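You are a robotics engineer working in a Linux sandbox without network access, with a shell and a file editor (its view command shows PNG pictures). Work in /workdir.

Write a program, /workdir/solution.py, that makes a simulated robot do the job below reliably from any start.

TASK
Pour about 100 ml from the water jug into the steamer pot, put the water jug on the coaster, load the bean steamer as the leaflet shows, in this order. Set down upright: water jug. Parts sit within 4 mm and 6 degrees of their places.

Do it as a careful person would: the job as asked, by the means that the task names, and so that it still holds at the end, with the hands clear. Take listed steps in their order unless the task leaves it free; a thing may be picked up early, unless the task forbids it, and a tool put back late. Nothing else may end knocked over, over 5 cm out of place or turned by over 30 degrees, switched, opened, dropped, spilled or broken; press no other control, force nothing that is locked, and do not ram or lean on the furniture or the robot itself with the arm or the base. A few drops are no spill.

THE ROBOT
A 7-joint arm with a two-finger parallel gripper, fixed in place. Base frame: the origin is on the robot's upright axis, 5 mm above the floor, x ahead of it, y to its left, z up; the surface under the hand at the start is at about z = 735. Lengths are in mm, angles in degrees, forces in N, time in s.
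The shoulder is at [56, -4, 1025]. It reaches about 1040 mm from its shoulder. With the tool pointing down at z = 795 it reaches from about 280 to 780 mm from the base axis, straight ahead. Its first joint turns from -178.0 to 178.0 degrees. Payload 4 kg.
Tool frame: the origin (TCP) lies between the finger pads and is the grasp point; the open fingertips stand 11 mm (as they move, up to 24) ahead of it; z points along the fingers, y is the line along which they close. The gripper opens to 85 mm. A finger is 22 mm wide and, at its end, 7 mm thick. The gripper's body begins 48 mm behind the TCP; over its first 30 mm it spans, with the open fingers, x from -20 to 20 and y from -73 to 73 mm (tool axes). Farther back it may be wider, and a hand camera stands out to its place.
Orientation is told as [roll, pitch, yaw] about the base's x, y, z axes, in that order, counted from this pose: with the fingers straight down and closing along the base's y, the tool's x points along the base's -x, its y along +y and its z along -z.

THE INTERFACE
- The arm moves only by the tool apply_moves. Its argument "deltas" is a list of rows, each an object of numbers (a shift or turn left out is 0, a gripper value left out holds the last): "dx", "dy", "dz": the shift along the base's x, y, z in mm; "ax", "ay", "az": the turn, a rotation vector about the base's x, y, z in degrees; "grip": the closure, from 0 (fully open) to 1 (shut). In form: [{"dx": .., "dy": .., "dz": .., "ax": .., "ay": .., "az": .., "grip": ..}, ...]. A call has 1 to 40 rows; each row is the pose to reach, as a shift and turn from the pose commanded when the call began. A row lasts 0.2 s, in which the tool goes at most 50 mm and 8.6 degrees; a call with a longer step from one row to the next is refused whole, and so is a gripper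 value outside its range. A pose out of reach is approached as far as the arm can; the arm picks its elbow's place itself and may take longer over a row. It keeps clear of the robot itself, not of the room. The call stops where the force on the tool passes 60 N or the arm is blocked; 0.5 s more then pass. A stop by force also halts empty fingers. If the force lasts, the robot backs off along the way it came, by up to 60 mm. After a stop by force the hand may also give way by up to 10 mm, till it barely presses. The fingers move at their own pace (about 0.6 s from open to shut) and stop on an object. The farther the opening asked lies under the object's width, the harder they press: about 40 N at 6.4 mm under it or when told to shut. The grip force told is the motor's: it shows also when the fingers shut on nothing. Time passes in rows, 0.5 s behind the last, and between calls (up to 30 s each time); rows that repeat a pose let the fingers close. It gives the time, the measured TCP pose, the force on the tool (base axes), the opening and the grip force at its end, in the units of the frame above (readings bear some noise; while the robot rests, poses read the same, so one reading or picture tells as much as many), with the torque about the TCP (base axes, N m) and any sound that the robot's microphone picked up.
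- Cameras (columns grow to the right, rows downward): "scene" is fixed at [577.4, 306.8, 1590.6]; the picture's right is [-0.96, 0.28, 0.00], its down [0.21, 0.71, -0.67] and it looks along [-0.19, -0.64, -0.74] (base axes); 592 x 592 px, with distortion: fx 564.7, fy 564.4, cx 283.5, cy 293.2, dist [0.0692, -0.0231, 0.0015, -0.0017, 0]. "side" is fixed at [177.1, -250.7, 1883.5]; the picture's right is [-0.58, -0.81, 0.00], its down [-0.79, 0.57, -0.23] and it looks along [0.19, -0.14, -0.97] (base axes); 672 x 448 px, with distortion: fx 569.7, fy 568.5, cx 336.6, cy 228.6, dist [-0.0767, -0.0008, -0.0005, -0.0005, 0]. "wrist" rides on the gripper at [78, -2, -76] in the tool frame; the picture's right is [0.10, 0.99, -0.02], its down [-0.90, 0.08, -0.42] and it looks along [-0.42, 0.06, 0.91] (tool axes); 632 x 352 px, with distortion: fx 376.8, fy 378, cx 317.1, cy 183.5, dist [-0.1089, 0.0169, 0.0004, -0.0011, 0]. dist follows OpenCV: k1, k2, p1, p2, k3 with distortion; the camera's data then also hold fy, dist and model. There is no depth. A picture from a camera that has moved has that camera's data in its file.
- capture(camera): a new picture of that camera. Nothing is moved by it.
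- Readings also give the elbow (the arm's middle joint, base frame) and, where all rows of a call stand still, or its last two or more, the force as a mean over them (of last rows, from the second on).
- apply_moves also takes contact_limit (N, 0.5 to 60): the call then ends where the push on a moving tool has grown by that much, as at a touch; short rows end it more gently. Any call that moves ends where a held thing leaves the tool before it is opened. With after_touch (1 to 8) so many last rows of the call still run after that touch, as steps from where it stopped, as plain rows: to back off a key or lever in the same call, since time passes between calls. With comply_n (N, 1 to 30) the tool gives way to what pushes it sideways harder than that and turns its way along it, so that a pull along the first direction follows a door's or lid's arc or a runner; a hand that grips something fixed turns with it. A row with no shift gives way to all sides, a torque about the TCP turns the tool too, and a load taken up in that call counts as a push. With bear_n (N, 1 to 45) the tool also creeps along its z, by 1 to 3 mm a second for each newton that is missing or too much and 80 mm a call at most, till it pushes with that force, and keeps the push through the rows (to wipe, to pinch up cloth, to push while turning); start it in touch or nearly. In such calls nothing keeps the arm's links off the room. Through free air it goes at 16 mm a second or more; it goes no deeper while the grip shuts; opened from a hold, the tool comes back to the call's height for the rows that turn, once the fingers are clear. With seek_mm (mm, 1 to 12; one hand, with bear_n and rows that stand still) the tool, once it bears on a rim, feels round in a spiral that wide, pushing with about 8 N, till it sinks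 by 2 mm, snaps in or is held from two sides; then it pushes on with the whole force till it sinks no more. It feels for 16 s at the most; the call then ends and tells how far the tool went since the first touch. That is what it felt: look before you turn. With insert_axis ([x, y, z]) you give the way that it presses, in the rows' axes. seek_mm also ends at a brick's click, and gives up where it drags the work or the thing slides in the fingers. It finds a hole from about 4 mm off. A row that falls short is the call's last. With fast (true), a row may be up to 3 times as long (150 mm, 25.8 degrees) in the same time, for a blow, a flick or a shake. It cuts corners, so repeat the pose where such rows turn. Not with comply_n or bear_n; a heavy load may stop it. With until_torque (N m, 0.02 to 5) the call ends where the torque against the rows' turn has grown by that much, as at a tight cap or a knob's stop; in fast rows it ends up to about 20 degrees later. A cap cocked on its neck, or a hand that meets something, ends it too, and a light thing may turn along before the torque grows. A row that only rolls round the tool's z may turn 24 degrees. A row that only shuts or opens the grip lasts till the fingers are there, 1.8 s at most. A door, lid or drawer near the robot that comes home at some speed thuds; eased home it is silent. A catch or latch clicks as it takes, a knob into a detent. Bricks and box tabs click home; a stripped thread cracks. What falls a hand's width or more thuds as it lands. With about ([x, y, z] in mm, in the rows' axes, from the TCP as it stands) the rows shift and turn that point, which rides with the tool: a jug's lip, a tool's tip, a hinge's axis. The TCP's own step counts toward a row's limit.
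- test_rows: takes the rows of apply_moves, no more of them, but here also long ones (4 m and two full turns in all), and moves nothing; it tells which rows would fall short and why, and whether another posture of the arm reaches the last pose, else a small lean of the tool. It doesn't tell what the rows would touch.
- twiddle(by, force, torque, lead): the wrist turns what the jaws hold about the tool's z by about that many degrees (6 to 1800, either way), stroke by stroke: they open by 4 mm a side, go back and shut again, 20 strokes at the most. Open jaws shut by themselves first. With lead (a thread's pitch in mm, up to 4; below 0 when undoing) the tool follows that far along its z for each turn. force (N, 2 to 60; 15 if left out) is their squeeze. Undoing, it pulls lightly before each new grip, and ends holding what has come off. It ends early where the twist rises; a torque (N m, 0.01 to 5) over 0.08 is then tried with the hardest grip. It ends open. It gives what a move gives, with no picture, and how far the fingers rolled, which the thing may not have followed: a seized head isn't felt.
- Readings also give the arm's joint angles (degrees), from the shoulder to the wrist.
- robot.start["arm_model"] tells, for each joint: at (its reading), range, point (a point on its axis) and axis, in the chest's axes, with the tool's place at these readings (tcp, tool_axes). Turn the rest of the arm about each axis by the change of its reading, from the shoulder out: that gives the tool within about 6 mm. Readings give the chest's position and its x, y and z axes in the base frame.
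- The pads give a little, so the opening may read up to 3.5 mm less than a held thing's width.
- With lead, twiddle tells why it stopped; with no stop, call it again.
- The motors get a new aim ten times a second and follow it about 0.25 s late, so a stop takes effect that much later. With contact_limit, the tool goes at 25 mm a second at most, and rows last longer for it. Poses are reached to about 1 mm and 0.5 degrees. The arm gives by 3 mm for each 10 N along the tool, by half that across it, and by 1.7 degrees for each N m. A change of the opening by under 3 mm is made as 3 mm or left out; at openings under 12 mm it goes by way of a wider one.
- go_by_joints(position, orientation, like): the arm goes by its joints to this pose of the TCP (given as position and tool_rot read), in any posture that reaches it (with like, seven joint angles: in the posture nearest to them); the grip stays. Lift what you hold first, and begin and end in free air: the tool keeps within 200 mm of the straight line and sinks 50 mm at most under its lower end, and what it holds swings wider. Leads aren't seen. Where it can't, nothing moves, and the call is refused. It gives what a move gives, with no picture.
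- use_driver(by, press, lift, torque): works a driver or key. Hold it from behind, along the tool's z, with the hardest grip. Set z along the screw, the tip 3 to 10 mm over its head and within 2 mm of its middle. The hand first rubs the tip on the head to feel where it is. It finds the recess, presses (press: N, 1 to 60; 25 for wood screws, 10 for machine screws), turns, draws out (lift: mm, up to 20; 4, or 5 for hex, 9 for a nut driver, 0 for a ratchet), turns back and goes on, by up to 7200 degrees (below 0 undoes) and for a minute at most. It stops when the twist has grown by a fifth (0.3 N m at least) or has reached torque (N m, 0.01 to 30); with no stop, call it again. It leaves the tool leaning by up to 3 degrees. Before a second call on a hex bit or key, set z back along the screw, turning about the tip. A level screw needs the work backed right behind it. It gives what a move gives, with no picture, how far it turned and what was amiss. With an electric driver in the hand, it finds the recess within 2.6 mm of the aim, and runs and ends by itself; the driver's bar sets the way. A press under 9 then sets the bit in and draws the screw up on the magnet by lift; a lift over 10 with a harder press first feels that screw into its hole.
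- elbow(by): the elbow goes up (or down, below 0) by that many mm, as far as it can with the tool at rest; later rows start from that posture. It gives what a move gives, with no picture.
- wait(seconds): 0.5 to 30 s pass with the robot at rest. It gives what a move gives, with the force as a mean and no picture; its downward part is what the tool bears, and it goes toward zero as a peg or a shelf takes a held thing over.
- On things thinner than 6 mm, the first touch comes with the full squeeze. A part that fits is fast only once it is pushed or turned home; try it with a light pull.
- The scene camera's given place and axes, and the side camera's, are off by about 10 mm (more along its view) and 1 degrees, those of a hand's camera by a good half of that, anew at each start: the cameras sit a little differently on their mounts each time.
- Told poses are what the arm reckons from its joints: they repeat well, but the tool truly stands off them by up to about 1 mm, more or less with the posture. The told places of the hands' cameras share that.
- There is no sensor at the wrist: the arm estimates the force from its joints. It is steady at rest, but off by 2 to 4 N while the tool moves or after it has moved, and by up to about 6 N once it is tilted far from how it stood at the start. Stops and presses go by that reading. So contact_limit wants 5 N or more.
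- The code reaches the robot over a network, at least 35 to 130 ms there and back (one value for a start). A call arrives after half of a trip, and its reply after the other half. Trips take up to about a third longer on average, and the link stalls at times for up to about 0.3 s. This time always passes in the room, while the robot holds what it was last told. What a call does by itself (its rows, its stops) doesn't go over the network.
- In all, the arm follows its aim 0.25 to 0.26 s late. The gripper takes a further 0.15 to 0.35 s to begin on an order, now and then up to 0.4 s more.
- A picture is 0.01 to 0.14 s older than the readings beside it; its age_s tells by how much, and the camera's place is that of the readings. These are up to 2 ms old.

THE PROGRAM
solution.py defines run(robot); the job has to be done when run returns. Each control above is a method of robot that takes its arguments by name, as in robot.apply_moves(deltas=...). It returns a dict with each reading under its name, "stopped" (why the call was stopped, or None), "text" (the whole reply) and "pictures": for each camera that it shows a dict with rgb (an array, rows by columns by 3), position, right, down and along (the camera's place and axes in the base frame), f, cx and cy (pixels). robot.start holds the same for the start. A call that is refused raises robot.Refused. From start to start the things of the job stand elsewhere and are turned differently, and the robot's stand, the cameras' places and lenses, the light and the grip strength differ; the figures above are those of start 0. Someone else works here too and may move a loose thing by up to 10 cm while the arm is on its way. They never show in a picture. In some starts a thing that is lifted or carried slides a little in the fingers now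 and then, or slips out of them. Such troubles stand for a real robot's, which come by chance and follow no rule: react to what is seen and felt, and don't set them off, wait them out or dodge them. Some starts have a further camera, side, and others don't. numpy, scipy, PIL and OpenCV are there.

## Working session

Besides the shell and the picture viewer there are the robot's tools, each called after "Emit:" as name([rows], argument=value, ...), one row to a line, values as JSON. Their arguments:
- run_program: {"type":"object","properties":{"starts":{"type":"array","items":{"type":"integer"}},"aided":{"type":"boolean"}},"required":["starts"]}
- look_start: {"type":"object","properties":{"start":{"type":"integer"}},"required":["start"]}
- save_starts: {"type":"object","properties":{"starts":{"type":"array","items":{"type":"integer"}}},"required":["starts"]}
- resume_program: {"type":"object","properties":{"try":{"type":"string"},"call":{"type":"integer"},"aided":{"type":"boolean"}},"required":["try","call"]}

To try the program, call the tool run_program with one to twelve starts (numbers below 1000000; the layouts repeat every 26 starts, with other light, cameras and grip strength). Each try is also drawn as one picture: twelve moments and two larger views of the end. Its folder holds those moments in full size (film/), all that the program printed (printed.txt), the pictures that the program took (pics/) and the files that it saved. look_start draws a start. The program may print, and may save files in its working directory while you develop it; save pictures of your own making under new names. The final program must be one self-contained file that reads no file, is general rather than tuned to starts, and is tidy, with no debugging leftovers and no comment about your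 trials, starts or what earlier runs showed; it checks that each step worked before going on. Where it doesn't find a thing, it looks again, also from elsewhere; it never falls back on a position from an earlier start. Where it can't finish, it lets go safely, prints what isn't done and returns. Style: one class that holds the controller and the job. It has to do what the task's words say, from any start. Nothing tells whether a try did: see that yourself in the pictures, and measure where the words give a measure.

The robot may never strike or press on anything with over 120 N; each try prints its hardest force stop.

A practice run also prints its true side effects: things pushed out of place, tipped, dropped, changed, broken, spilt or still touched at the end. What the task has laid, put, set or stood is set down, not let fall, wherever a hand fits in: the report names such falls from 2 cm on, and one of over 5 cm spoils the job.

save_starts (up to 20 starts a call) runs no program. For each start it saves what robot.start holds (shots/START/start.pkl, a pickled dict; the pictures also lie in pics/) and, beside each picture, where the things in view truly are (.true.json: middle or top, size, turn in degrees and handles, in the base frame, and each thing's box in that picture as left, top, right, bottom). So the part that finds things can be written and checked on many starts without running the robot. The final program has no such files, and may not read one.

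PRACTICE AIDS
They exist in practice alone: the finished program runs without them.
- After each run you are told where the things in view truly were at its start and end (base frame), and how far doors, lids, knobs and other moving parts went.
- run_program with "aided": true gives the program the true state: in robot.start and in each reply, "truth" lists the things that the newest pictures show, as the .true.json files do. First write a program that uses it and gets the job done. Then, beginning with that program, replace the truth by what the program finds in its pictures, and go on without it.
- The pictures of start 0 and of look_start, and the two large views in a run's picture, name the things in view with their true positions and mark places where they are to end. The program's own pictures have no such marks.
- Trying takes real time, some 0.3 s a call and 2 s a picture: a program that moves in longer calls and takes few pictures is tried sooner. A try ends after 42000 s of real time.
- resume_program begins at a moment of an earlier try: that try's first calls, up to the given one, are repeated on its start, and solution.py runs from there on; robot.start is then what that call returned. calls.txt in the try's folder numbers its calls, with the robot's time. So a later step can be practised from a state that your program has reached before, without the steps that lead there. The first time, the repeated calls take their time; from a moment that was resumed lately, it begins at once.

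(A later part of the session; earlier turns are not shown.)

View /workdir/tmp/a.png

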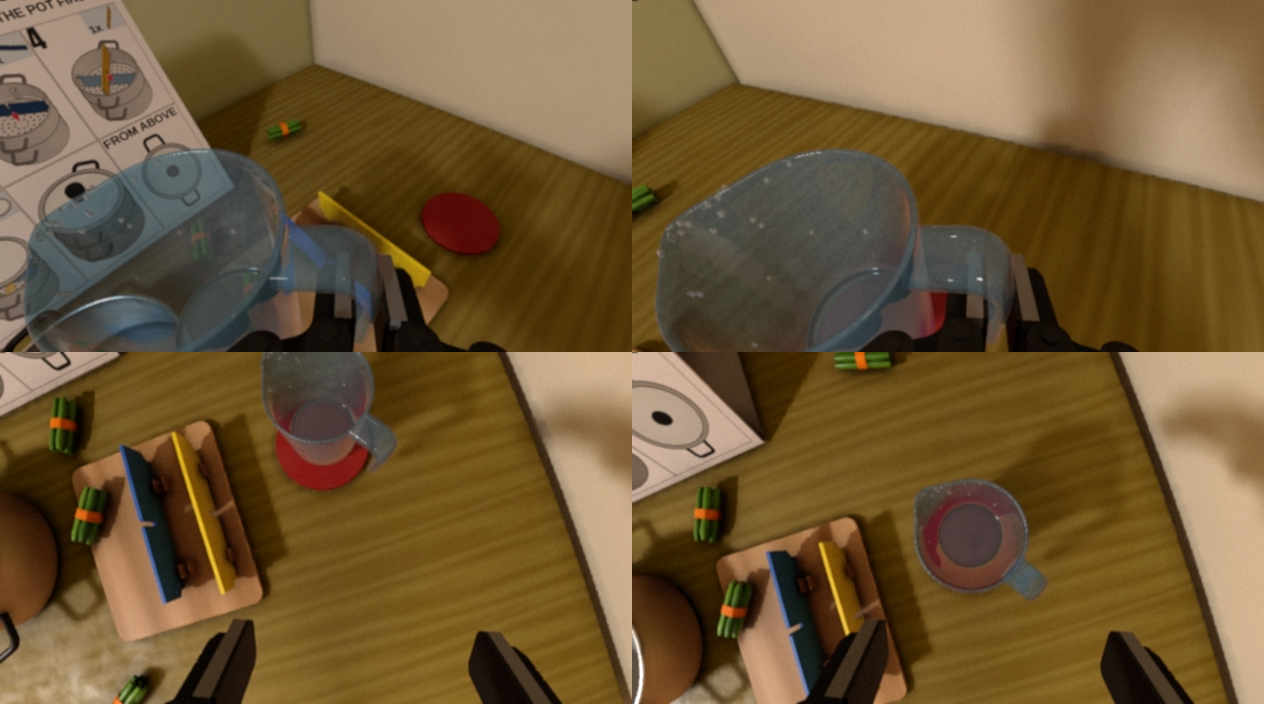

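```bash
cd /workdir; ls runs | tail -15; sed -n 130,160p runs/029_start138/calls.txt | cut -c1-220; wc -l dev/*.py
```

```text
028_start139
028_start140
028_start141
029_start130
029_start131
029_start132
029_start138
029_start139
029_start141
029_start142
029_start143
029_start144
029_start145
029_start156
029_start161
130 232.7 s apply_moves
131 240.5 s apply_moves
132 245.1 s apply_moves
133 247.7 s wait
134 247.8 s capture
135 251.6 s apply_moves
136 251.7 s capture
137 256.6 s apply_moves
138 256.7 s capture
139 260.3 s apply_moves
140 261.8 s elbow
141 263.8 s apply_moves
142 263.9 s capture
143 265.6 s apply_moves
144 268.9 s apply_moves
145 270.1 s apply_moves
146 272.5 s apply_moves
147 274.3 s apply_moves
148 279.4 s go_by_joints
149 280.4 s apply_moves
150 282.0 s apply_moves
151 282.1 s capture
152 284.5 s apply_moves
153 286.1 s apply_moves
154 287.1 s apply_moves
155 287.2 s capture
156 288.8 s apply_moves
157 289.8 s apply_moves
158 290.8 s apply_moves
159 290.9 s capture
160 292.9 s apply_moves
    32 dev/aidhead.py
  1747 dev/all.py
    46 dev/base0.py
    51 dev/base1.py
    11 dev/beans.py
    25 dev/beans2.py
     7 dev/build.py
   130 dev/core.py
    75 dev/debug.py
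    13 dev/ed.py
     5 dev/exp.py
   107 dev/grasps.py
   500 dev/job.py
   199 dev/looks.py
    17 dev/mont.py
   295 dev/motion.py
   106 dev/motion_old.py
     9 dev/moves.py
    45 dev/off.py
    12 dev/ok.py
    10 dev/rel.py
    27 dev/run1.py
    36 dev/run2.py
    45 dev/run3.py
    23 dev/run4.py
    28 dev/run5.py
    10 dev/run6.py
   417 dev/things.py
     7 dev/track.py
    99 dev/vision.py
  4134 total
```

```bash
cd /workdir; cat dev/job.py
```

```text
    # ------------------------------------------------------------ making room

    def bundle_choice(self, name, lean=None, **changed):
        """The arguments of the best grasp of a bundle. With the lean needed in the basket, only those fit for loading."""
        bundle = self.things[name]
        if lean is None:
            choices = [(abs(pitch) / 10 + abs(roll) / 4 + angle % 180 / 45, (angle, pitch, roll))
                       for angle in (0, 180, 90, -90) for pitch in (0, 10, -10, 20, -20, 30, -30, 40, -40, 48)
                       for roll in ((0, 8, -8) if angle % 180 else (0, 8, -8, 16, -16))]
        else:
            choices = [(4 * (1 - share), (angle, 0, share * lean)) for angle in (0, 180) for share in (1, 0.5, 0)]
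        twist = bundle.yaw - self.azimuth(bundle.middle)
        choices = [(cost + abs(wrap(twist + arguments[0])) / 180, arguments) for cost, arguments in choices]
        return self.choose(name, bundle_grasp, choices, **changed)

    def take_bundle(self, name, view, arguments):
        """Grip a bundle and lift it clear. In the basket, the dividers hide too much of it for a closer fit."""
        bundle = self.things[name]
        if self.in_basket(bundle.middle):
            self.take(name, bundle_grasp, arguments, partial(confirmed, model=SHADED_BUNDLE, thing=bundle))
            self.glide(self.position + 40 * UP, speed=40)
        else:
            self.take(name, bundle_grasp, arguments, lambda close: refit_bundle([view, close], bundle))
            self.glide(self.position + 15 * UP - 25 * self.axes[:, 2], speed=40)

    def free_place(self, name, grasp):
        """A middle and yaw on the open table, to which a grasp can take a bundle."""
        bundle = self.things[name]
        posts = np.vstack([self.posts((name,)), self.board, np.r_[self.things["coaster"].middle, 85]])
        spots = [at_height(self.shoulder + radius * heading(self.azimuth(self.things["pot"].middle) + angle),
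                           self.table + BUNDLE_HEIGHT)
                 for radius in range(560, 330, -20) for angle in range(-30, 46, 5)]
        start = self.above(grasp.position, grasp.axes), grasp.axes
        for spot in sorted(spots, key=lambda spot: -min(floor_room(np.r_[spot, 30][None], posts), 55)):
            for swing in (0, 30, -30, 60, -60, 90, -90, 120, -120):
                yaw = bundle.yaw + self.azimuth(spot) - self.azimuth(bundle.middle) + swing
                there = carried(grasp, bundle, spot, yaw)
                way = self.arc(start, (self.above(there.position, there.axes), there.axes), np.linspace(0.1, 1, 10))
                if self.room_for(name, there) > 10 and all(self.posture(*pose) is not None for pose in way):
                    return spot, yaw
        raise RuntimeError(f"there is no free place for the {name}")

    def shift_bundle(self, name, view):
        """Move a bundle to the open table, where the hand can take it from straight above."""
        arguments = self.bundle_choice(name)
        self.take_bundle(name, view, arguments)
        bundle = self.things[name]
        spot, yaw = self.free_place(name, self.held)
        self.set_down(carried(self.held, bundle, spot, yaw))
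        self.things[name] = bundle._replace(middle=spot, yaw=yaw)

    def make_room(self, **changed):
        """Shift the bundles that would be under things in their new places, or shut in by them."""
        new_posts = np.vstack([posts_of(*item) for item in changed.items()])
        for name in BUNDLES:
            blocking = floor_room(posts_of(name, self.things[name]), new_posts) < 3
            if (blocking or self.bundle_choice(name, **changed) is None) and self.bundle_choice(name):
                self.shift_bundle(name, self.locate(name)[1])

    # ------------------------------------------------------------ the water

    def side_room(self, grasp):
        """Room for a side grasp of the jug. The wrist has to stay on the side away from the wall."""
        slant = wrap(bearing(grasp.axes[:, 2]) - self.azimuth(grasp.position))
        return self.room_for("jug", grasp) if -60 < slant < 30 else -100.0

    def inspect_jug(self):
        """Locate the jug; the first time, also read how much water it holds."""
        jug, view = self.locate("jug")
        if self.water_at_start is None:
            views = [view, self.look(jug.middle + 50 * UP, 230, lean=24)]
            level, clearness = water_level(views, settle(views, JUG, jug.middle, jug.yaw, "xyza").middle, lowest=20.0)
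            if clearness < 0.05:
                raise RuntimeError("the water's level can't be read")
            self.water_at_start = water_volume(level)
        return jug

    def grip_jug(self, grasp_of, arguments):
        jug = self.things["jug"]
        self.take("jug", grasp_of, arguments, lambda view: settle([view], JUG, jug.middle, jug.yaw))

    def turn_jug(self, jug):
        """Take the jug round its body and turn it on the spot, so that its handle can be reached."""
        plans = []
        for angle in (55, 45, 35, -35, -45, -55, 62, -62):
            grasp = body_grasp(jug, angle)
            for slant in (0, 8, -8, 16, -16, 22, -22):
                turned = jug._replace(yaw=self.azimuth(jug.middle) - 90 + slant)
                room = min(map(self.side_room, (grasp, body_grasp(turned, angle), handle_grasp(turned))))
                plans.append((min(room, 12) - abs(slant) / 10, angle, turned))
        room, angle, turned = max(plans, key=lambda plan: plan[0])
        self.grip_jug(body_grasp, (angle,) if room > 1 else None)
        there = carried(self.held, self.things["jug"], turned.middle, turned.yaw)
        self.glide(self.position + 10 * UP, speed=20)
        self.glide(there.position + 10 * UP, there.axes, spin=18)
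        self.lower(there.position, there.axes, speed=6)
        self.release()
        self.things["jug"] = turned

    def parked_jug(self):
        """The jug as it is to stand on the coaster. The nearer that is, the more the hand has to come in aslant."""
        middle = self.things["coaster"].middle + 6 * UP
        jugs = [Sighting(middle, self.azimuth(middle) - 90 + slant, 1.0)
                for slant in (-5, -15, -25, -35, 5, -45, -55, 15, -65)]
        others = self.posts(("jug", "coaster"))
        return max(jugs, key=lambda jug: min(self.side_room(handle_grasp(jug)), 12)
                   - 3 * (floor_room(posts_of("jug", jug)[1:], others) < 3))

    def take_jug(self):
        jug = self.inspect_jug()
        if self.side_room(handle_grasp(jug)) < 4:
            self.turn_jug(jug)
            self.inspect_jug()
        self.grip_jug(handle_grasp, ())
        self.glide(self.position + 30 * UP, speed=30)

    def glance(self, name):
        """With the jug in hand, look past it to see where the pot or the coaster is now. Gives the picture."""
        for _ in range(4):
            known = self.things[name].middle
            axes = turn([0, 0, self.azimuth(known) - 25 - bearing(self.held.axes[:, 2])]) @ self.held.axes
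            sights = [axes @ self.camera_axes @ [0.45, rise, 1] for rise in (0.15, 0.05, -0.05, -0.15)]
            stands = [known + sight * 310 / sight[2] - axes @ self.camera_place for sight in sights]
            stand = next((stand for stand in stands if self.posture(stand, axes) is not None), stands[-1])
            self.travel(stand, axes, **GENTLY)
            view = self.snap()
            seen = seen_near(name, view, known)
            if seen.quality < 0.25:
                break
            if level_distance(seen.middle, known) < 4:
                return view
            self.things[name] = seen
        raise RuntimeError(f"the {name} isn't where it was seen")

    def pouring_poses(self, lip, yaw, tilts):
        """Tool poses that keep the jug's spout low over the pot, and its base over the pot as well, for the drips."""
        pot, poses = self.things["pot"].middle, []
        for tilt in tilts:
            axes = (turn(-tilt * heading(yaw)) @ turn([0, 0, yaw - self.things["jug"].yaw - 90]) @ self.held.axes)
            base = 70 + np.interp(tilt, [0, 20, 52, 62, 75], [35, 15, -10, -5, 6])
            height = base + max(JUG_HEIGHT * np.cos(np.radians(tilt)) - 13 * np.sin(np.radians(tilt)), 8)
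            poses.append((pot + 28 * heading(yaw + 90) + height * UP - axes @ lip, axes))
        return poses

    def bring_jug_over_pot(self):
        """Gives the spout's place in the tool frame and the hand's yaw. Looks twice if the pot doesn't show below."""
        for _ in range(2):
            jug = self.seen_in_hand("jug", JUG, self.glance("pot"))
            lip = self.axes.T @ (jug.middle - 46 * heading(jug.yaw) + JUG_HEIGHT * UP - self.position)
            pot = self.things["pot"]
            yaw = min(self.azimuth(pot.middle) - np.array([20, 30, 40, 50, 60]),
                      key=lambda yaw: sum(self.posture(*pose) is None
                                          for pose in self.pouring_poses(lip, yaw, range(0, 81, 10))))
            self.travel(*self.pouring_poses(lip, yaw, [0])[0], **GENTLY)
            seen = settle([self.snap()], POT, pot.middle, pot.yaw)
            if seen.quality > 0.12 and level_distance(seen.middle, pot.middle) < 6:
                break
        return lip, yaw

    def tip_jug(self, lip, yaw, keep):
        """Tip the jug so far that it keeps so many millilitres, and right it again."""
        tilts = np.arange(88.0, 5.0, -0.5)
        brim, last = np.interp([self.water_at_start + 25, keep], [volume_kept(tilt) for tilt in tilts], tilts)
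        flowing = np.r_[brim + (last - brim) * eased(3.2), np.full(9, last), last + (brim - last) * eased(1.4)]
        for part in (brim * eased(brim / 16), flowing, np.r_[np.full(5, brim), brim * (1 - eased(brim / 20))]):
            self.follow(self.pouring_poses(lip, yaw, part))
        self.reading = self.robot.wait(seconds=2.0)

    def pour(self):
        """Pour the portion; tip further only if two pictures clearly show too much left in the jug."""
        self.locate("pot")
        self.locate("coaster")
        self.make_room(jug=self.parked_jug())
        self.take_jug()
        keep = self.water_at_start - PORTION
        for _ in range(3):
            self.tip_jug(*self.bring_jug_over_pot(), keep)
            level, clearness = np.min([water_level([view], self.seen_in_hand("jug", JUG, view).middle, 4.0)
                                       for view in (self.snap(), self.glance("pot"))], axis=0)
            missing = PORTION - self.water_at_start + water_volume(level)
            if missing < 10 or clearness < 0.07:
                return
            keep -= min(missing, 12)
        raise RuntimeError("too little water came out")

    def stand_jug(self):
        self.glance("coaster")
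        goal = self.parked_jug()
        there = carried(self.held, self.things["jug"], goal.middle, goal.yaw)
        self.travel(there.position + 35 * UP, there.axes, **GENTLY)
        position = self.position + goal.middle - self.seen_in_hand("jug", JUG, self.snap()).middle
        self.glide(position + 18 * UP, there.axes, speed=30)
        if self.lower(position, there.axes) > 12:
            raise RuntimeError("something is in the way on the coaster")
        self.release()
        self.things["jug"] = goal

    def park_jug(self, limits=(3.0, 4.0, 10.0)):
        """Stand the jug on the coaster, and again if it is then seen off the middle."""
        for limit in limits:
            if self.held:
                self.stand_jug()
            jug, view = self.locate("jug")
            known = self.things["coaster"].middle
            coaster = seen_near("coaster", view, known)
            if level_distance(jug.middle, known) < limit and level_distance(coaster.middle, known) < 12:
                return
            self.take_jug()
        raise RuntimeError("the jug isn't in the middle of the coaster")

    # ------------------------------------------------------------ the steamer

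    def grip_basket(self, refit):
        """Grip the basket's wall between the handles and the guides."""
        basket = self.things["basket"]
        twist = basket.yaw - self.azimuth(basket.middle)
        choices = [((abs(wrap(twist + angle - 135)) + abs(wrap(twist + angle + side))) / 90 + pitch / 3,
                    (angle, side, pitch))
                   for angle in (45, 135, -45, -135) for side in (90, -90) for pitch in (0, 12, 24)]
        self.take("basket", wall_grasp, self.choose("basket", wall_grasp, choices), refit)

    def stack_basket(self):
        """Set the basket on the pot, with their handles in line."""
        if self.things["basket"].middle[2] < self.table + 30:
            pot, _ = self.locate("pot")
            self.make_room(basket=pot._replace(middle=pot.middle + 60 * UP))
        pot, (basket, _) = self.things["pot"], self.locate("basket")
        self.grip_basket(partial(fit_basket, foot=basket.middle, reach=30, near_yaw=basket.yaw))
        basket = self.things["basket"]
        goal = Sighting(pot.middle + 60 * UP, basket.yaw + wrap(pot.yaw - basket.yaw, 180), 1.0)
        there = carried(self.held, basket, goal.middle, goal.yaw)
        self.glide(self.position + 30 * UP, speed=30)
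        self.travel(there.position + 30 * UP, there.axes, **GENTLY)
        for _ in range(2):
            view = self.snap()
            floor = goal.middle + (self.position[2] - there.position[2] + 4) * UP
            holes = match_holes(view, floor[2], floor, 30, least=20)
            if holes is None:
                raise RuntimeError("the basket sits badly in the fingers")
            middle, axes = pattern_pose(view, holes, floor[2])
            yaw = bearing(axes[:, 0])
            swing = turn([0, 0, yaw + wrap(goal.yaw - yaw, 90)]) @ axes.T
            there = there._replace(position=goal.middle + 4 * UP + swing @ (self.position - middle), axes=swing @ self.axes)
            self.glide(there.position + 18 * UP, there.axes, speed=40)
        if abs(self.lower(there.position, there.axes)) > 5:
            raise RuntimeError("the basket didn't sink into the pot")
        self.release()
        self.things["basket"] = goal
        basket, _ = self.locate("basket")
        if np.linalg.norm(basket.middle - goal.middle) > 3.5 or abs(wrap(basket.yaw - goal.yaw, 180)) > 4:
            raise RuntimeError("the basket sits askew on the pot")

    def press(self, point, yaw):
        """Press on a point with the shut fingertips. Tells how far above the point they were stopped."""
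        position, axes = point + fingertip(0) * UP, tool_axes(yaw)
        self.glide(position + 32 * UP, axes)
        if self.opening > 2:
            self.set_opening(0)
        height = self.lower(position, axes, speed=14, force=10.0)
        self.glide(position + 32 * UP, axes)
        return height

    def lower_divider(self, name, angle):
        """Lower the held divider into its guides; where it catches, try a little to either side. Gives its place."""
        divider = self.lined_up(name)
        for aside in (0.0, 0.0, 2.5, -2.5):
            basket = self.things["basket"]
            azimuth = self.azimuth(basket.middle)
            yaw = azimuth + wrap(basket.yaw + angle - azimuth, 180)
            there = carried(self.held, divider, basket.middle + SEATS[name] * UP, yaw)
            self.travel(there.position + 75 * UP, there.axes)
            view = self.snap()
            fresh = fit_basket(view, basket.middle, near_yaw=basket.yaw)
            if fresh is None:
                raise RuntimeError(f"the {name} isn't over the basket")
            self.things["basket"] = fresh
            goal = Sighting(fresh.middle + SEATS[name] * UP, yaw + fresh.yaw - basket.yaw, 1.0)
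            slide = self.slide_seen(divider, divider_end_model(DIVIDERS[name]), view)
            there = carried(self.held, divider, goal.middle + (aside - slide) * heading(goal.yaw), goal.yaw)
            self.glide(there.position + 66 * UP, there.axes, speed=60)
            if self.lower(there.position, there.axes, over=6.0, speed=14, force=8.0) < 24:
                return goal
            self.glide(there.position + 66 * UP, speed=40)
        raise RuntimeError(f"the {name} doesn't go into its guides")

    def insert_divider(self, name, angle):
        """Slide a divider into the basket's guides, at an angle to the handles, and feel that both ends are down."""
        divider, _ = self.locate(name)
        choices = [(abs(wrap(divider.yaw + end - self.azimuth(divider.middle))) / 90 + abs(pitch) / 4, (end, pitch))
                   for end in (0, 180) for pitch in (0, 8, -8, 16, -16, 24, 32)]
        arguments = min(choices)[1] if self.in_basket(divider.middle) else self.choose(name, divider_grasp, choices)
        self.take(name, divider_grasp, arguments, partial(confirmed, model=divider_model(DIVIDERS[name]), thing=divider))
        self.glide(self.position + 30 * UP, speed=30)
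        goal = self.lower_divider(name, angle)
        self.release()
        heights = [self.press(goal.middle + along * heading(goal.yaw), goal.yaw) for along in (35, -35)]
        if max(heights) > 2:
            heights = [self.press(goal.middle + along * heading(goal.yaw), goal.yaw) for along in (0, 35, -35)][1:]
        self.things[name] = goal._replace(middle=goal.middle + np.mean(heights) * UP)
        if max(np.abs(heights)) > 3:
            raise RuntimeError(f"the {name} isn't down in its guides")
        self.divided = all(self.in_basket(self.things[other].middle) for other in DIVIDERS)

    def see_basket(self, view):
        """Where a picture shows the basket, once the dividers are in."""
        basket = fit_divided_basket(view, *self.things["basket"][:2])
        if basket is None:
            raise RuntimeError("the basket isn't where it was seen")
        self.things["basket"] = basket
        return basket

    def bundle_place(self, angle):
        """A bundle as it is to lie along the basket's wall, with the yaw that is handier for the arm."""
        basket = self.things["basket"]
        azimuth, outward = self.azimuth(basket.middle), basket.yaw + angle
        return Sighting(basket.middle + BUNDLE_RING * heading(outward) + (4 + BUNDLE_HEIGHT) * UP,
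                        azimuth + wrap(outward + 90 - azimuth, 180), 1.0)

    def laying_pose(self, name, angle):
        """The tool's pose that has the held bundle in its place."""
        goal, yaw, _ = self.bundle_place(angle)
        axes = tool_axes(yaw, 0, lean_in_basket(self.things["basket"], goal, yaw))
        return goal + axes @ self.held.axes.T @ (self.held.position - self.lined_up(name).middle), axes

    def lay_bundle(self, name, angle):
        """Lower the held bundle into its quarter; where it catches, allow for how it is seen in the fingers."""
        for share in (0.0, 0.6, 1.0):
            position, axes = self.laying_pose(name, angle)
            self.travel(position + 68 * UP, axes)
            view, known = self.snap(), self.things["basket"]
            if level_distance(self.see_basket(view).middle, known.middle) < 2:
                self.things["basket"] = known
            position, axes = self.laying_pose(name, angle)
            position -= share * self.slide_seen(self.lined_up(name), BUNDLE, view) * axes[:, 0]
            self.glide(position + 64 * UP, axes, speed=60)
            if self.lower(position, axes, over=0.0, speed=15, force=6.0) < 10:
                self.release(27.5)
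                self.things[name] = self.bundle_place(angle)
                return
        raise RuntimeError(f"the {name} doesn't go down into its quarter")

    def load_bundle(self, name, angle):
        """Lay a bundle in the quarter at an angle to the handles, and lay it anew till it is seen in its place."""
        for _ in range(5):
            bundle, view = self.locate(name)
            inside = self.in_basket(bundle.middle)
            basket = self.see_basket(view) if inside else self.things["basket"]
            goal = self.bundle_place(angle)
            if inside:
                if level_distance(bundle.middle, goal.middle) < 2.5 and abs(wrap(bundle.yaw - goal.yaw, 180)) < 3.5:
                    return
                end = 180 * (abs(wrap(bundle.yaw - self.azimuth(bundle.middle))) > 90)
                arguments = end, 0, lean_in_basket(basket, bundle.middle, bundle.yaw + end), 30.0
            else:
                arguments = self.bundle_choice(name, lean_in_basket(basket, goal.middle, goal.yaw))
            if arguments:
                self.take_bundle(name, view, arguments)
                self.lay_bundle(name, angle)
            else:
                self.shift_bundle(name, view)
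        raise RuntimeError(f"the {name} doesn't stay in its place")

    def strayed_bundles(self, view, limit):
        """The bundles that a picture doesn't show within so many millimetres of their places."""
        goals = {name: self.bundle_place(angle) for name, angle in BUNDLES.items()}
        fits = {name: settle([view], SHADED_BUNDLE, goal.middle, goal.yaw, "xya") for name, goal in goals.items()}
        return [name for name, fit in fits.items()
                if fit.quality < 0.2 or level_distance(fit.middle, goals[name].middle) > limit
                or abs(fit.yaw - goals[name].yaw) > 1.5 * limit]

    def turn_basket(self, angle):
        """Ease the loaded basket up and turn it on the pot."""
        basket = self.things["basket"]
        self.grip_basket(partial(confirmed, model=DIVIDED_BASKET, thing=basket))
        there = carried(self.held, basket, basket.middle, basket.yaw + angle)
        self.glide(self.position + 3 * UP, speed=6)
        self.glide(there.position + 3 * UP, there.axes, spin=4)
        self.lower(there.position, there.axes, over=1.0, speed=5)
        self.release()
        self.things["basket"] = basket._replace(yaw=basket.yaw + angle)
        self.things.update({name: self.bundle_place(quarter) for name, quarter in BUNDLES.items()})

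    def check_load(self):
        """See that the handles are in line and the bundles in place, and put right what isn't. Gives the picture."""
        for limit in (2.8, 3.0, 3.5, 4.0):
            view = self.locate("basket")[1]
            strayed, twist = self.strayed_bundles(view, limit), self.twist_of_basket()
            if abs(twist) > 1.25 * limit:
                self.turn_basket(-twist)
            elif strayed:
                for name in strayed:
                    self.load_bundle(name, BUNDLES[name])
            else:
                return view
        raise RuntimeError("the load doesn't stay in its place")

    # ------------------------------------------------------------ the lid

    def take_lid(self):
        """Lift the lid by a grasp that can also lay it back where it was on the table."""
        lid, _ = self.locate("lid")
        if not self.in_basket(lid.middle):
            self.lid_rest = lid
        choices = [(pitch / 5 + abs(slant) / 45, (self.azimuth(lid.middle) + slant, pitch))
                   for slant in (0, 45, -45, 90) for pitch in (0, 8, 16, 24, 32)
                   if self.room_for("lid", knob_grasp(self.lid_rest, self.azimuth(self.lid_rest.middle) + slant,
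                                                      pitch)) > 2]
        self.take("lid", knob_grasp, self.choose("lid", knob_grasp, choices), lambda view: fit_lid([view], lid.middle))
        self.glide(self.position + 30 * UP, speed=30)

    def lid_carried_to(self, middle):
        lid = self.things["lid"]
        return carried(self.held, lid, middle, lid.yaw + self.azimuth(middle) - self.azimuth(lid.middle))

    def lid_in_hand(self, view):
        """The held lid's knob and lean. A seen slide counts the less, the nearer it is to the picture's own error."""
        middle, axes = self.pose_in_hand(self.things["lid"], view)
        gripped = middle + KNOB_HEIGHT * axes[:, 2]
        slides = np.array([(x, 0, z) for x in range(-10, 11, 2) for z in range(-6, 9, 2)]) @ view["pose"][1].T
        knob, lean, quality = fit_leaning_lid([view], gripped + slides)
        if quality < 0.4:
            raise RuntimeError("the lid sits badly in the fingers")
        share = np.clip((np.hypot(np.linalg.norm(knob - gripped), lean_of(lean)) - 1.5) / 3, 0, 1)
        return gripped + share * (knob - gripped), turn(share * turn_vector(lean))

    def close_lid(self):
        """Put the lid on, and see that it lies flat and in the middle. Gives the picture."""
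        self.take_lid()
        basket = self.things["basket"]
        there = self.lid_carried_to(basket.middle + SEATS["lid"] * UP)
        self.travel(there.position + 40 * UP, there.axes, **GENTLY)
        view = self.snap()
        seen = fit_divided_basket(view, basket.middle, basket.yaw)
        if seen and level_distance(seen.middle, basket.middle) > 3:
            basket = self.things["basket"] = seen
        goal = basket.middle + SEATS["lid"] * UP
        knob, lean = self.lid_in_hand(view)
        position, axes = goal + KNOB_HEIGHT * UP + lean.T @ (self.position - knob), lean.T @ self.axes
        self.glide(position + 26 * UP, axes, speed=40)
        if self.lower(position, axes, speed=8) > 12:
            raise RuntimeError("the lid doesn't go down on the basket")
        self.release()
        self.things["lid"] = Sighting(goal, 0.0, 1.0)
        lid, view = self.locate("lid")
        _, lean, _ = fit_leaning_lid([view], [lid.middle + KNOB_HEIGHT * UP])
        if lean_of(lean) > 1.8 or level_distance(lid.middle, goal) > 6:
            raise RuntimeError("the lid sits askew")
        return view

    def open_lid(self):
        if level_distance(self.lid_rest.middle, self.things["basket"].middle) < 175:
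            raise RuntimeError("there is no free place for the lid")
        self.take_lid()
        self.set_down(self.lid_carried_to(self.lid_rest.middle), **GENTLY)
        self.things["lid"] = self.lid_rest

    def cover_load(self):
        """Put the lid on the checked load. If a bundle is then seen to have moved, take it off and begin again."""
        for limit in (2.2, 2.6, 4.0):
            if self.in_basket(self.things["lid"].middle):
                self.open_lid()
            before, after = self.check_load(), self.close_lid()
            if all(band_shift(before, after, self.bundle_place(angle).middle) < limit for angle in BUNDLES.values()):
                return
        raise RuntimeError("the bundles move when the lid goes on")

    # ------------------------------------------------------------ the job

    def attempt(self, what, step):
        for _ in range(4):
            try:
                step()
                return True
            except (RuntimeError, self.robot.Refused) as trouble:
                print(f"Trying to {what}: {trouble}.")
                self.let_go()
        return False

    def steps(self):
        return [("calibrate the camera", self.calibrate_camera), ("find the things", self.find_things),
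                ("pour the water", self.pour), ("put the jug on the coaster", self.park_jug),
                ("set the basket on the pot", self.stack_basket),
                *((f"put in the {name}", partial(self.insert_divider, name, angle))
                  for name, angle in zip(DIVIDERS, (90, 0))),
                *((f"lay in the {name}", partial(self.load_bundle, name, angle)) for name, angle in BUNDLES.items()),
                ("put on the lid", self.cover_load),
                ("see that the jug is still on the coaster", partial(self.park_jug, (14.0, 14.0)))]

    def run(self):
        steps = self.steps()
        for index, (what, step) in enumerate(steps):
            if not self.attempt(what, step):
                print("Not done: " + "; ".join(what for what, _ in steps[index:]) + ".")
                return
        print("The water is poured, the jug is on the coaster and the steamer is loaded.")


def run(robot):
    BeanSteamerJob(robot).run()
```

```bash
cd /workdir; cat dev/motion.py; cat dev/grasps.py
```

```text
class BeanSteamerJob:
    """Pours the water, parks the jug and loads the steamer. A step that goes wrong raises RuntimeError."""

    def __init__(self, robot):
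        self.robot = robot
        self.reading = robot.start
        model = robot.start["arm_model"]
        points = np.array(robot.start["chest position"]) + np.array(model["point"] + [model["tcp"]])
        self.shoulder = at_height(points[0], points[1, 2])
        self.links = np.linalg.norm(np.diff(points[[1, 3, 5, 7]], axis=0), axis=1)
        wrist, scene = (make_view(robot.start["pictures"][name]) for name in ("wrist", "scene"))
        self.camera_place = self.axes.T @ (wrist["origin"] - self.position)
        self.camera_axes = self.axes.T @ wrist["axes"]
        self.camera_tilt = bearing([self.camera_axes[2, 2], -self.camera_axes[0, 2]])
        self.mount_error = np.zeros(6)
        self.table = 740.0
        self.ahead = self.azimuth(on_plane(scene, [scene["lens"][:2, 2]], self.table)[0])
        self.overview = []
        self.things = {}
        self.fixtures = np.zeros((1, 4))
        self.board = None
        self.lid_rest = None
        self.held = None
        self.water_at_start = None
        self.divided = False

    # ------------------------------------------------------------ the arm

    @property
    def position(self):
        return pose_of(self.reading)[0]

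    @property
    def axes(self):
        return pose_of(self.reading)[1]

    @property
    def opening(self):
        return self.reading["grip_width"]

    def azimuth(self, point):
        return bearing(np.asarray(point) - self.shoulder)

    def posture(self, position, axes):
        """Elbow-up joint angles for a pose, or None where they come near a limit or the wrist is nearly straight."""
        upper, fore, hand = self.links
        wrist = position - hand * axes[:, 2] - self.shoulder
        span = np.linalg.norm(wrist)
        q4 = np.arccos(np.clip((span ** 2 - upper ** 2 - fore ** 2) / (2 * upper * fore), -1, 1))
        q2 = np.arccos(wrist[2] / span) - np.arctan2(fore * np.sin(q4), upper + fore * np.cos(q4))
        q1, q2, q4 = bearing(wrist), np.degrees(q2), np.degrees(q4)
        rest = turn([0, -q2 - q4, 0]) @ turn([0, 0, -q1]) @ axes @ np.diag([-1.0, -1.0, 1.0])
        bend = 1 if axes[2, 2] < -0.5 else -1
        q5 = -bearing(bend * rest[:2, 2])
        q6 = np.degrees(np.arccos(np.clip(rest[2, 2], -1, 1)))
        q7 = -bearing(bend * rest[2, :2] * [-1, 1])
        if not (18 < q4 < 138 and abs(q5) < max(115, 50 + q6) and 10 < q6 < 112 and abs(q7) < 160):
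            return None
        return np.array([q1, q2, 0.0, q4, q5, bend * q6, q7])

    def follow(self, poses, **options):
        """Run through poses, one to a row. With a contact_limit it tells whether it touched; other stops raise."""
        start, start_axes = self.position, self.axes
        for first in range(0, len(poses), 40):
            chunk = poses[first:first + 40]
            rows = [dict(zip(("dx", "dy", "dz", "ax", "ay", "az"),
                             map(float, np.r_[position - start, turn_vector(axes @ start_axes.T)])))
                    for position, axes in chunk]
            self.reading = self.robot.apply_moves(deltas=rows, **options)
            start, start_axes = chunk[-1]
            self.check_hold()
            if self.reading["stopped"] and "contact_limit" in options:
                return True
            if self.reading["stopped"] or np.linalg.norm(self.position - start) > 15:
                raise RuntimeError(f"a move ended early ({self.reading['stopped'] or 'out of reach'})")
        return False

    def glide(self, position, axes=None, speed=120.0, spin=30.0, **options):
        """Go straight to a pose, easing in and out."""
        start, start_axes = self.position, self.axes
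        shift = position - start
        swing = np.zeros(3) if axes is None else turn_vector(axes @ start_axes.T)
        seconds = max(np.linalg.norm(shift) / speed, np.linalg.norm(swing) / spin)
        return self.follow([(start + f * shift, turn(f * swing) @ start_axes) for f in eased(seconds)], **options)

    def feel(self, position, axes, slack, speed, force=7.0):
        """Go toward a pose and tell whether that ended at a touch.

        The force reading wavers, so a touch more than slack short of the pose counts only if it comes twice.
        """
        before = np.inf
        while self.glide(position, axes, speed=speed, contact_limit=force):
            short = np.linalg.norm(position - self.position)
            if short < slack or short > before - 2:
                return True
            before = short
            self.glide(self.position + 6 * (self.position - position) / short, speed=20)
        return False

    def polar(self, position, axes):
        """A pose as azimuth, radius, height, yaw from the azimuth and the two parts of the tool's lean."""
        tip_axis = np.cross(-UP, axes[:, 2])
        lean = np.degrees(np.arctan2(np.linalg.norm(tip_axis), -axes[2, 2]))
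        swing = tip_axis / max(np.linalg.norm(tip_axis), 1e-9) * lean
        yaw = bearing((turn(-swing) @ axes)[:, 0])
        azimuth = self.azimuth(position)
        return np.r_[azimuth, level_distance(position, self.shoulder), position[2], wrap(yaw - azimuth),
                     (turn([0, 0, -yaw]) @ swing)[:2]]

    def arc(self, start, end, shares):
        """Poses on an arc round the shoulder, on which the hand turns the way that its joint allows."""
        first, last = self.polar(*start), self.polar(*end)
        return [(at_height(self.shoulder + radius * heading(azimuth), z),
                 turn([0, 0, azimuth + yaw]) @ turn([lean_x, lean_y, 0]) @ tool_axes(0))
                for azimuth, radius, z, yaw, lean_x, lean_y in first + np.outer(shares, last - first)]

    def sweep(self, position, axes, speed, spin):
        ends = (self.position, self.axes), (position, axes)
        probes = self.arc(*ends, np.linspace(0, 1, 11))
        seconds = 10 * max(max(np.linalg.norm(b[0] - a[0]) / speed, np.linalg.norm(turn_vector(b[1] @ a[1].T)) / spin)
                           for a, b in zip(probes, probes[1:]))
        self.follow(self.arc(*ends, eased(seconds)))

    def go_by_joints(self, position, axes):
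        orientation = Rotation.from_matrix(axes @ TOOL_DOWN).as_euler("xyz", degrees=True)
        self.reading = self.robot.go_by_joints(position=position.tolist(), orientation=orientation.tolist(),
                                               like=self.posture(position, axes).tolist())
        if self.reading["stopped"]:
            raise RuntimeError(f"a move ended early ({self.reading['stopped']})")

    def go_home(self):
        self.go_by_joints(at_height(self.shoulder + 450 * heading(self.ahead), self.table + 370), tool_axes(self.ahead))

    def change_posture(self, position, axes):
        try:
            self.go_by_joints(position, axes)
        except self.robot.Refused:
            self.glide(self.position + 60 * UP)
            self.go_home()
            self.go_by_joints(position, axes)

    def raise_elbow(self):
        if abs(self.reading["joint angles"][2]) > 12:
            with suppress(self.robot.Refused):
                self.reading = self.robot.elbow(by=200)

    def above(self, position, axes):
        """The point at crossing height over a position, drawn in as far as reach and room to turn the hand require."""
        high = at_height(position, max(position[2], self.table + (215 if axes[2, 2] < -0.5 else 165)))
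        inward = [high - distance * heading(self.azimuth(position)) for distance in range(0, 170, 10)]
        return next((point for point in inward
                     if self.posture(point, axes) is not None and hand_room(point, axes, 85.0, self.fixtures) > 60), high)

    def travel(self, position, axes, speed=200.0, spin=36.0):
        """Go up, across and down to a pose. An empty hand changes its posture on the way where it has to."""
        start, end = (self.above(self.position, self.axes), self.axes), (self.above(position, axes), axes)
        if np.linalg.norm(start[0] - self.position) > 5:
            self.glide(start[0], speed=0.7 * speed)
        joints = [self.posture(*pose) for pose in self.arc(start, end, np.linspace(0, 1, 9))]
        smooth = (all(q is not None for q in joints)
                  and np.abs(np.diff([self.reading["joint angles"]] + joints, axis=0)).max() < 70)
        if smooth or self.held or joints[-1] is None:
            self.sweep(*end, speed, spin)
        else:
            self.change_posture(*end)
        self.raise_elbow()
        if np.linalg.norm(position - self.position) > 1.5:
            self.glide(position, axes, speed=0.65 * speed)

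    def room_on_way(self, position, axes, opening, posts, hover=0.0):
        """The hand's least room on its way down to a pose; negative where the arm can't go that way."""
        near = position - hover * axes[:, 2]
        way = np.vstack([np.linspace(position, near, 5), np.linspace(near, self.above(near, axes), 4)[1:]])
        if any(self.posture(point, axes) is None for point in way[[0, 4, 7]]):
            return -100.0
        return min(hand_room(point, axes, opening, posts) for point in way)

    def posts(self, without=(), **changed):
        return np.vstack([self.fixtures] + [posts_of(name, thing) for name, thing in {**self.things, **changed}.items()
                                            if name not in without])

    # ------------------------------------------------------------ the hand

    def set_opening(self, width):
        self.reading = self.robot.apply_moves(deltas=[{"grip": float(np.clip(1 - width / 85.0, 0, 1))}])

    def check_hold(self):
        if self.held and self.opening < self.held.squeeze + 1.0:
            self.held = None
            raise RuntimeError("it slipped out of the fingers")

    def room_for(self, name, grasp, **changed):
        """The hand's room when it takes a thing or sets it down. The coaster is too flat to be in the way."""
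        position, axes, opening = grasp[:3]
        posts = self.posts((name, "coaster"), **changed)
        way = np.linspace(position, position + way_out(axes, opening), 6)
        return min(self.room_on_way(position, axes, opening, posts, HOVER),
                   *(hand_room(point, axes, opening, posts) for point in way[1:]))

    def choose(self, name, grasp_of, choices, **changed):
        """Of (cost, arguments of grasp_of) pairs, the arguments of the cheapest grasp that has room; or None."""
        best, least = None, np.inf
        for cost, arguments in sorted(choices):
            if cost >= least:
                break
            room = self.room_for(name, grasp_of(self.things[name], *arguments), **changed)
            if room > 2 and cost + max(8 - room, 0) < least:
                best, least = arguments, cost + max(8 - room, 0)
        return best

    def take(self, name, grasp_of, arguments, refit):
        """Hover before a thing, see that it is still there, and grip it."""
        if arguments is None:
            raise RuntimeError(f"there is no room to grip the {name}")
        grasp = grasp_of(self.things[name], *arguments)
        self.set_opening(grasp.opening)
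        self.travel(grasp.position - HOVER * grasp.axes[:, 2], grasp.axes)
        fresh = refit(self.snap())
        if fresh is None or fresh.quality < 0.15 or level_distance(fresh.middle, self.things[name].middle) > 5:
            raise RuntimeError(f"the {name} isn't where it was seen")
        self.things[name] = fresh
        grasp = grasp_of(fresh, *arguments)
        self.glide(grasp.position - 0.75 * HOVER * grasp.axes[:, 2], grasp.axes, speed=50)
        if self.feel(grasp.position, grasp.axes, slack=3.0, speed=20):
            if np.linalg.norm(self.position - grasp.position) > 6:
                raise RuntimeError(f"the hand met something on its way to the {name}")
            self.glide(self.position + UP)
        self.set_opening(grasp.squeeze)
        if abs(self.opening - grasp.width) > 3.2:
            self.set_opening(grasp.opening)
            raise RuntimeError(f"the fingers didn't close on the {name}")
        self.held = grasp._replace(position=self.position, axes=self.axes)

    def pose_in_hand(self, thing, view):
        """The held thing's middle and axes when a picture was taken, if it hasn't slid since it was gripped."""
        position, axes = view["pose"]
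        swing = axes @ self.held.axes.T
        return position + swing @ (thing.middle - self.held.position), swing @ turn([0, 0, thing.yaw])

    def seen_in_hand(self, name, model, view):
        """The held upright thing where a picture shows it; it may have slid between the pads."""
        middle, axes = self.pose_in_hand(self.things[name], view)
        starts = sorted((middle + view["pose"][1] @ [x, 0, z] for x in range(-16, 17, 2) for z in range(-16, 17, 2)),
                        key=partial(agreement, [view], widened(model), axes=axes))
        seen = max((settle([view], model, start, bearing(axes[:, 0]), "xyza") for start in starts[-4:]),
                   key=lambda fit: fit.quality)
        if seen.quality < 0.13:
            raise RuntimeError(f"the {name} sits badly in the fingers")
        return seen

    def lined_up(self, name):
        """A held divider or bundle, as the pads lined it up when they closed on it."""
        middle, (along, across, _) = self.things[name].middle, self.held.axes.T
        return Sighting(middle + across * (across @ (self.held.position - middle)), bearing(along), 1.0)

    def slide_seen(self, thing, model, view):
        """How far a picture shows a held divider or bundle to have slid along itself."""
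        middle, axes = self.pose_in_hand(thing, view)
        slide = max(np.arange(-14, 14, 0.25), key=lambda x: agreement([view], model, middle + x * axes[:, 0], axes))
        return slide if abs(slide) > 1.7 else 0.0

    def lower(self, position, axes, over=9.0, speed=10.0, force=7.0):
        """Lower a held thing till it is borne. Tells how far above the position that was."""
        self.feel(position - over * UP, axes, over + 3, speed, force)
        return self.position[2] - position[2]

    def withdraw(self):
        self.glide(self.position + way_out(self.axes, self.opening), speed=35)

    def release(self, opening=None):
        opening, self.held = opening or self.held.opening, None
        self.set_opening(opening)
        self.withdraw()

    def set_down(self, grasp, **pace):
        """Carry the held thing to where the tool has a grasp's pose, and leave it there."""
        self.travel(grasp.position + 40 * UP, grasp.axes, **pace)
        self.lower(grasp.position, grasp.axes)
        self.release()

    def let_go(self):
        """After a failed step: put a held thing back where it was taken, and get the hand clear."""
        with suppress(RuntimeError, self.robot.Refused):
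            if self.held:
                self.glide(self.position + 30 * UP, speed=30)
                self.set_down(self.held, speed=100, spin=20)
        with suppress(RuntimeError, self.robot.Refused):
            if self.held:
                self.lower(at_height(self.position, self.held.position[2]), self.axes, speed=20)
                self.release()
            else:
                self.withdraw()
            self.glide(self.above(self.position, self.axes))


# ---------------------------------------------------------------- grasps and room for the hand

SHAPES = {"pot": [(0, 0, 70, 83), (98, 0, 60, 28), (-98, 0, 60, 28)],
          "basket": [(0, 0, 60, 83), (98, 0, 50, 28), (-98, 0, 50, 28)],
          "lid": [(0, 0, 14, 84), (0, 0, 28, 55), (0, 0, 56, 18)],
          "coaster": [(0, 0, 6, 48)],
          "jug": [(0, 0, 95, 41), (-30, 0, 95, 17), (48, 0, 89, 12), (61, 0, 89, 12)],
          "divider": [(x, 0, 0, 3) for x in range(-75, 76, 10)],
          "bundle": [(x, 0, 12, 13) for x in (-19, -7, 7, 19)],
          "leaflet": [(z / 2 + 8, y, z, 20) for z in range(25, 266, 30) for y in range(-195, 196, 30)],
          "wall": [(20000, 0, 2000, 20003)]}


def fingertip(opening):
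    """How far the fingertips stand ahead of the TCP."""
    return np.interp(opening, [28, 60, 85], [23.6, 19.5, 11.0])


def hand_balls(opening):
    """The hand as balls: x, y, z and radius in the tool frame."""
    half, tip = opening / 2, fingertip(opening)
    bend = np.array([0, half + 17, tip - 53, 15])
    knuckle = np.array([0, 46 + opening / 8, -66 - opening / 4, 14])
    side = np.array([(x, half + 4 + depth / 8, tip - depth, 5 + depth / 10) for x in (-5, 5) for depth in (5, 17, 30)]
                    + [bend, (bend + knuckle) / 2, knuckle, (0, 15, -66, 18), (55, 28, -147, 22)])
    body = [(0, 0, -100, 37), (0, 0, -135, 38), (0, 0, -175, 38), (0, 0, -220, 38), (0, 0, -265, 42),
            (0, 0, -310, 60), (83, 0, -90, 21), (-38, 0, -100, 20), (-38, 0, -118, 20), (-47, 0, -90, 12)]
    return np.vstack([side, side * [1, -1, 1, 1], body])


def posts_of(name, thing):
    """A thing as upright posts: x, y, top and radius."""
    shape = np.array(SHAPES[name.split()[-1]], float)
    return np.column_stack([shape[:, :3] @ turn([0, 0, thing.yaw]).T + thing.middle, shape[:, 3]])


def hand_room(position, axes, opening, posts):
    """The least distance between the hand and any post."""
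    balls = hand_balls(opening)
    centres = position + balls[:, :3] @ axes.T
    beside = np.maximum(level_distance(centres[:, None], posts) - posts[:, 3], 0)
    over = np.maximum(centres[:, 2:] - posts[:, 2], 0)
    return (np.hypot(beside, over) - balls[:, 3:]).min()


def floor_room(own, posts):
    """The least level distance between two sets of posts."""
    return (level_distance(own[:, None], posts) - posts[:, 3] - own[:, 3:]).min()


def carried(grasp, thing, middle, yaw):
    """The grasp once the thing in it has been taken to another middle and yaw."""
    swing = turn([0, 0, yaw - thing.yaw])
    return grasp._replace(position=middle + swing @ (grasp.position - thing.middle), axes=swing @ grasp.axes)


def way_out(axes, opening):
    """How opened fingers leave a thing. From a handle they go level and sink a little, so that it can't hang on them."""
    if axes[2, 2] > -0.5 and opening < 40:
        return -42 * heading(bearing(axes[:, 2])) - 4 * UP
    return -HOVER * axes[:, 2]


def handle_grasp(jug):
    """From the side, with one finger between the jug and its handle."""
    axes = turn(3.0 * heading(jug.yaw + 90)) @ tool_axes(jug.yaw + 90, SIDE_PITCH)
    return Grasp(jug.middle + 64 * heading(jug.yaw) + 50 * UP - 15 * axes[:, 2], axes, 19.0, 0.0, 10.0)


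def body_grasp(jug, angle):
    """Round the jug's body, coming from the side at an angle to its handle."""
    axes = tool_axes(jug.yaw + angle, SIDE_PITCH)
    return Grasp(jug.middle + 71 * UP - 6 * axes[:, 2], axes, 85.0, 71.0, 77.5)


def wall_grasp(basket, angle, side, pitch):
    axes = tool_axes(basket.yaw + angle + side, pitch)
    return Grasp(basket.middle + 80.5 * heading(basket.yaw + angle) + 45 * UP - 10 * axes[:, 2], axes, 22.0, 0.0, 4.0)


def divider_grasp(divider, end, pitch):
    """Beside the slot, so that the camera sees one end."""
    axes = tool_axes(divider.yaw + end, pitch)
    return Grasp(divider.middle + 17 * heading(divider.yaw + end) - 9 * UP - 15 * axes[:, 2], axes, 16.0, 0.0, 4.0)


def knob_grasp(lid, yaw, pitch):
    axes = tool_axes(yaw, pitch)
    return Grasp(lid.middle + KNOB_HEIGHT * UP - 12 * axes[:, 2], axes, 55.0, 0.0, 34.0)


def bundle_grasp(bundle, angle, pitch, roll, opening=35.0):
    """Across the bundle (angle 0 or 180) or over its ends (90 or -90), with the fingertips just off the surface."""
    axes = tool_axes(bundle.yaw + angle, pitch, roll)
    opening, squeeze, width = (74.0, 55.0, 59.0) if angle % 180 else (opening, 19.5, 23.5)
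    droop = 11 * abs(axes[2, 0]) + (opening / 2 + 6) * abs(axes[2, 1])
    depth = min(6.0, (BUNDLE_HEIGHT - 1.5 - droop) / -axes[2, 2])
    return Grasp(bundle.middle + (depth - fingertip(width)) * axes[:, 2], axes, opening, squeeze, width)


def lean_in_basket(basket, middle, yaw):
    """The roll at which the hand passes between the rim and the dividers on its way to a bundle's middle."""
    outward = basket.yaw + 45 + 90 * np.floor((bearing(middle - basket.middle) - basket.yaw) / 90)
    aside = (middle - basket.middle - 40 * heading(outward)) @ heading(yaw + 90)
    return float(np.clip(np.degrees(np.arctan(aside / 45)), -20, 20))
```

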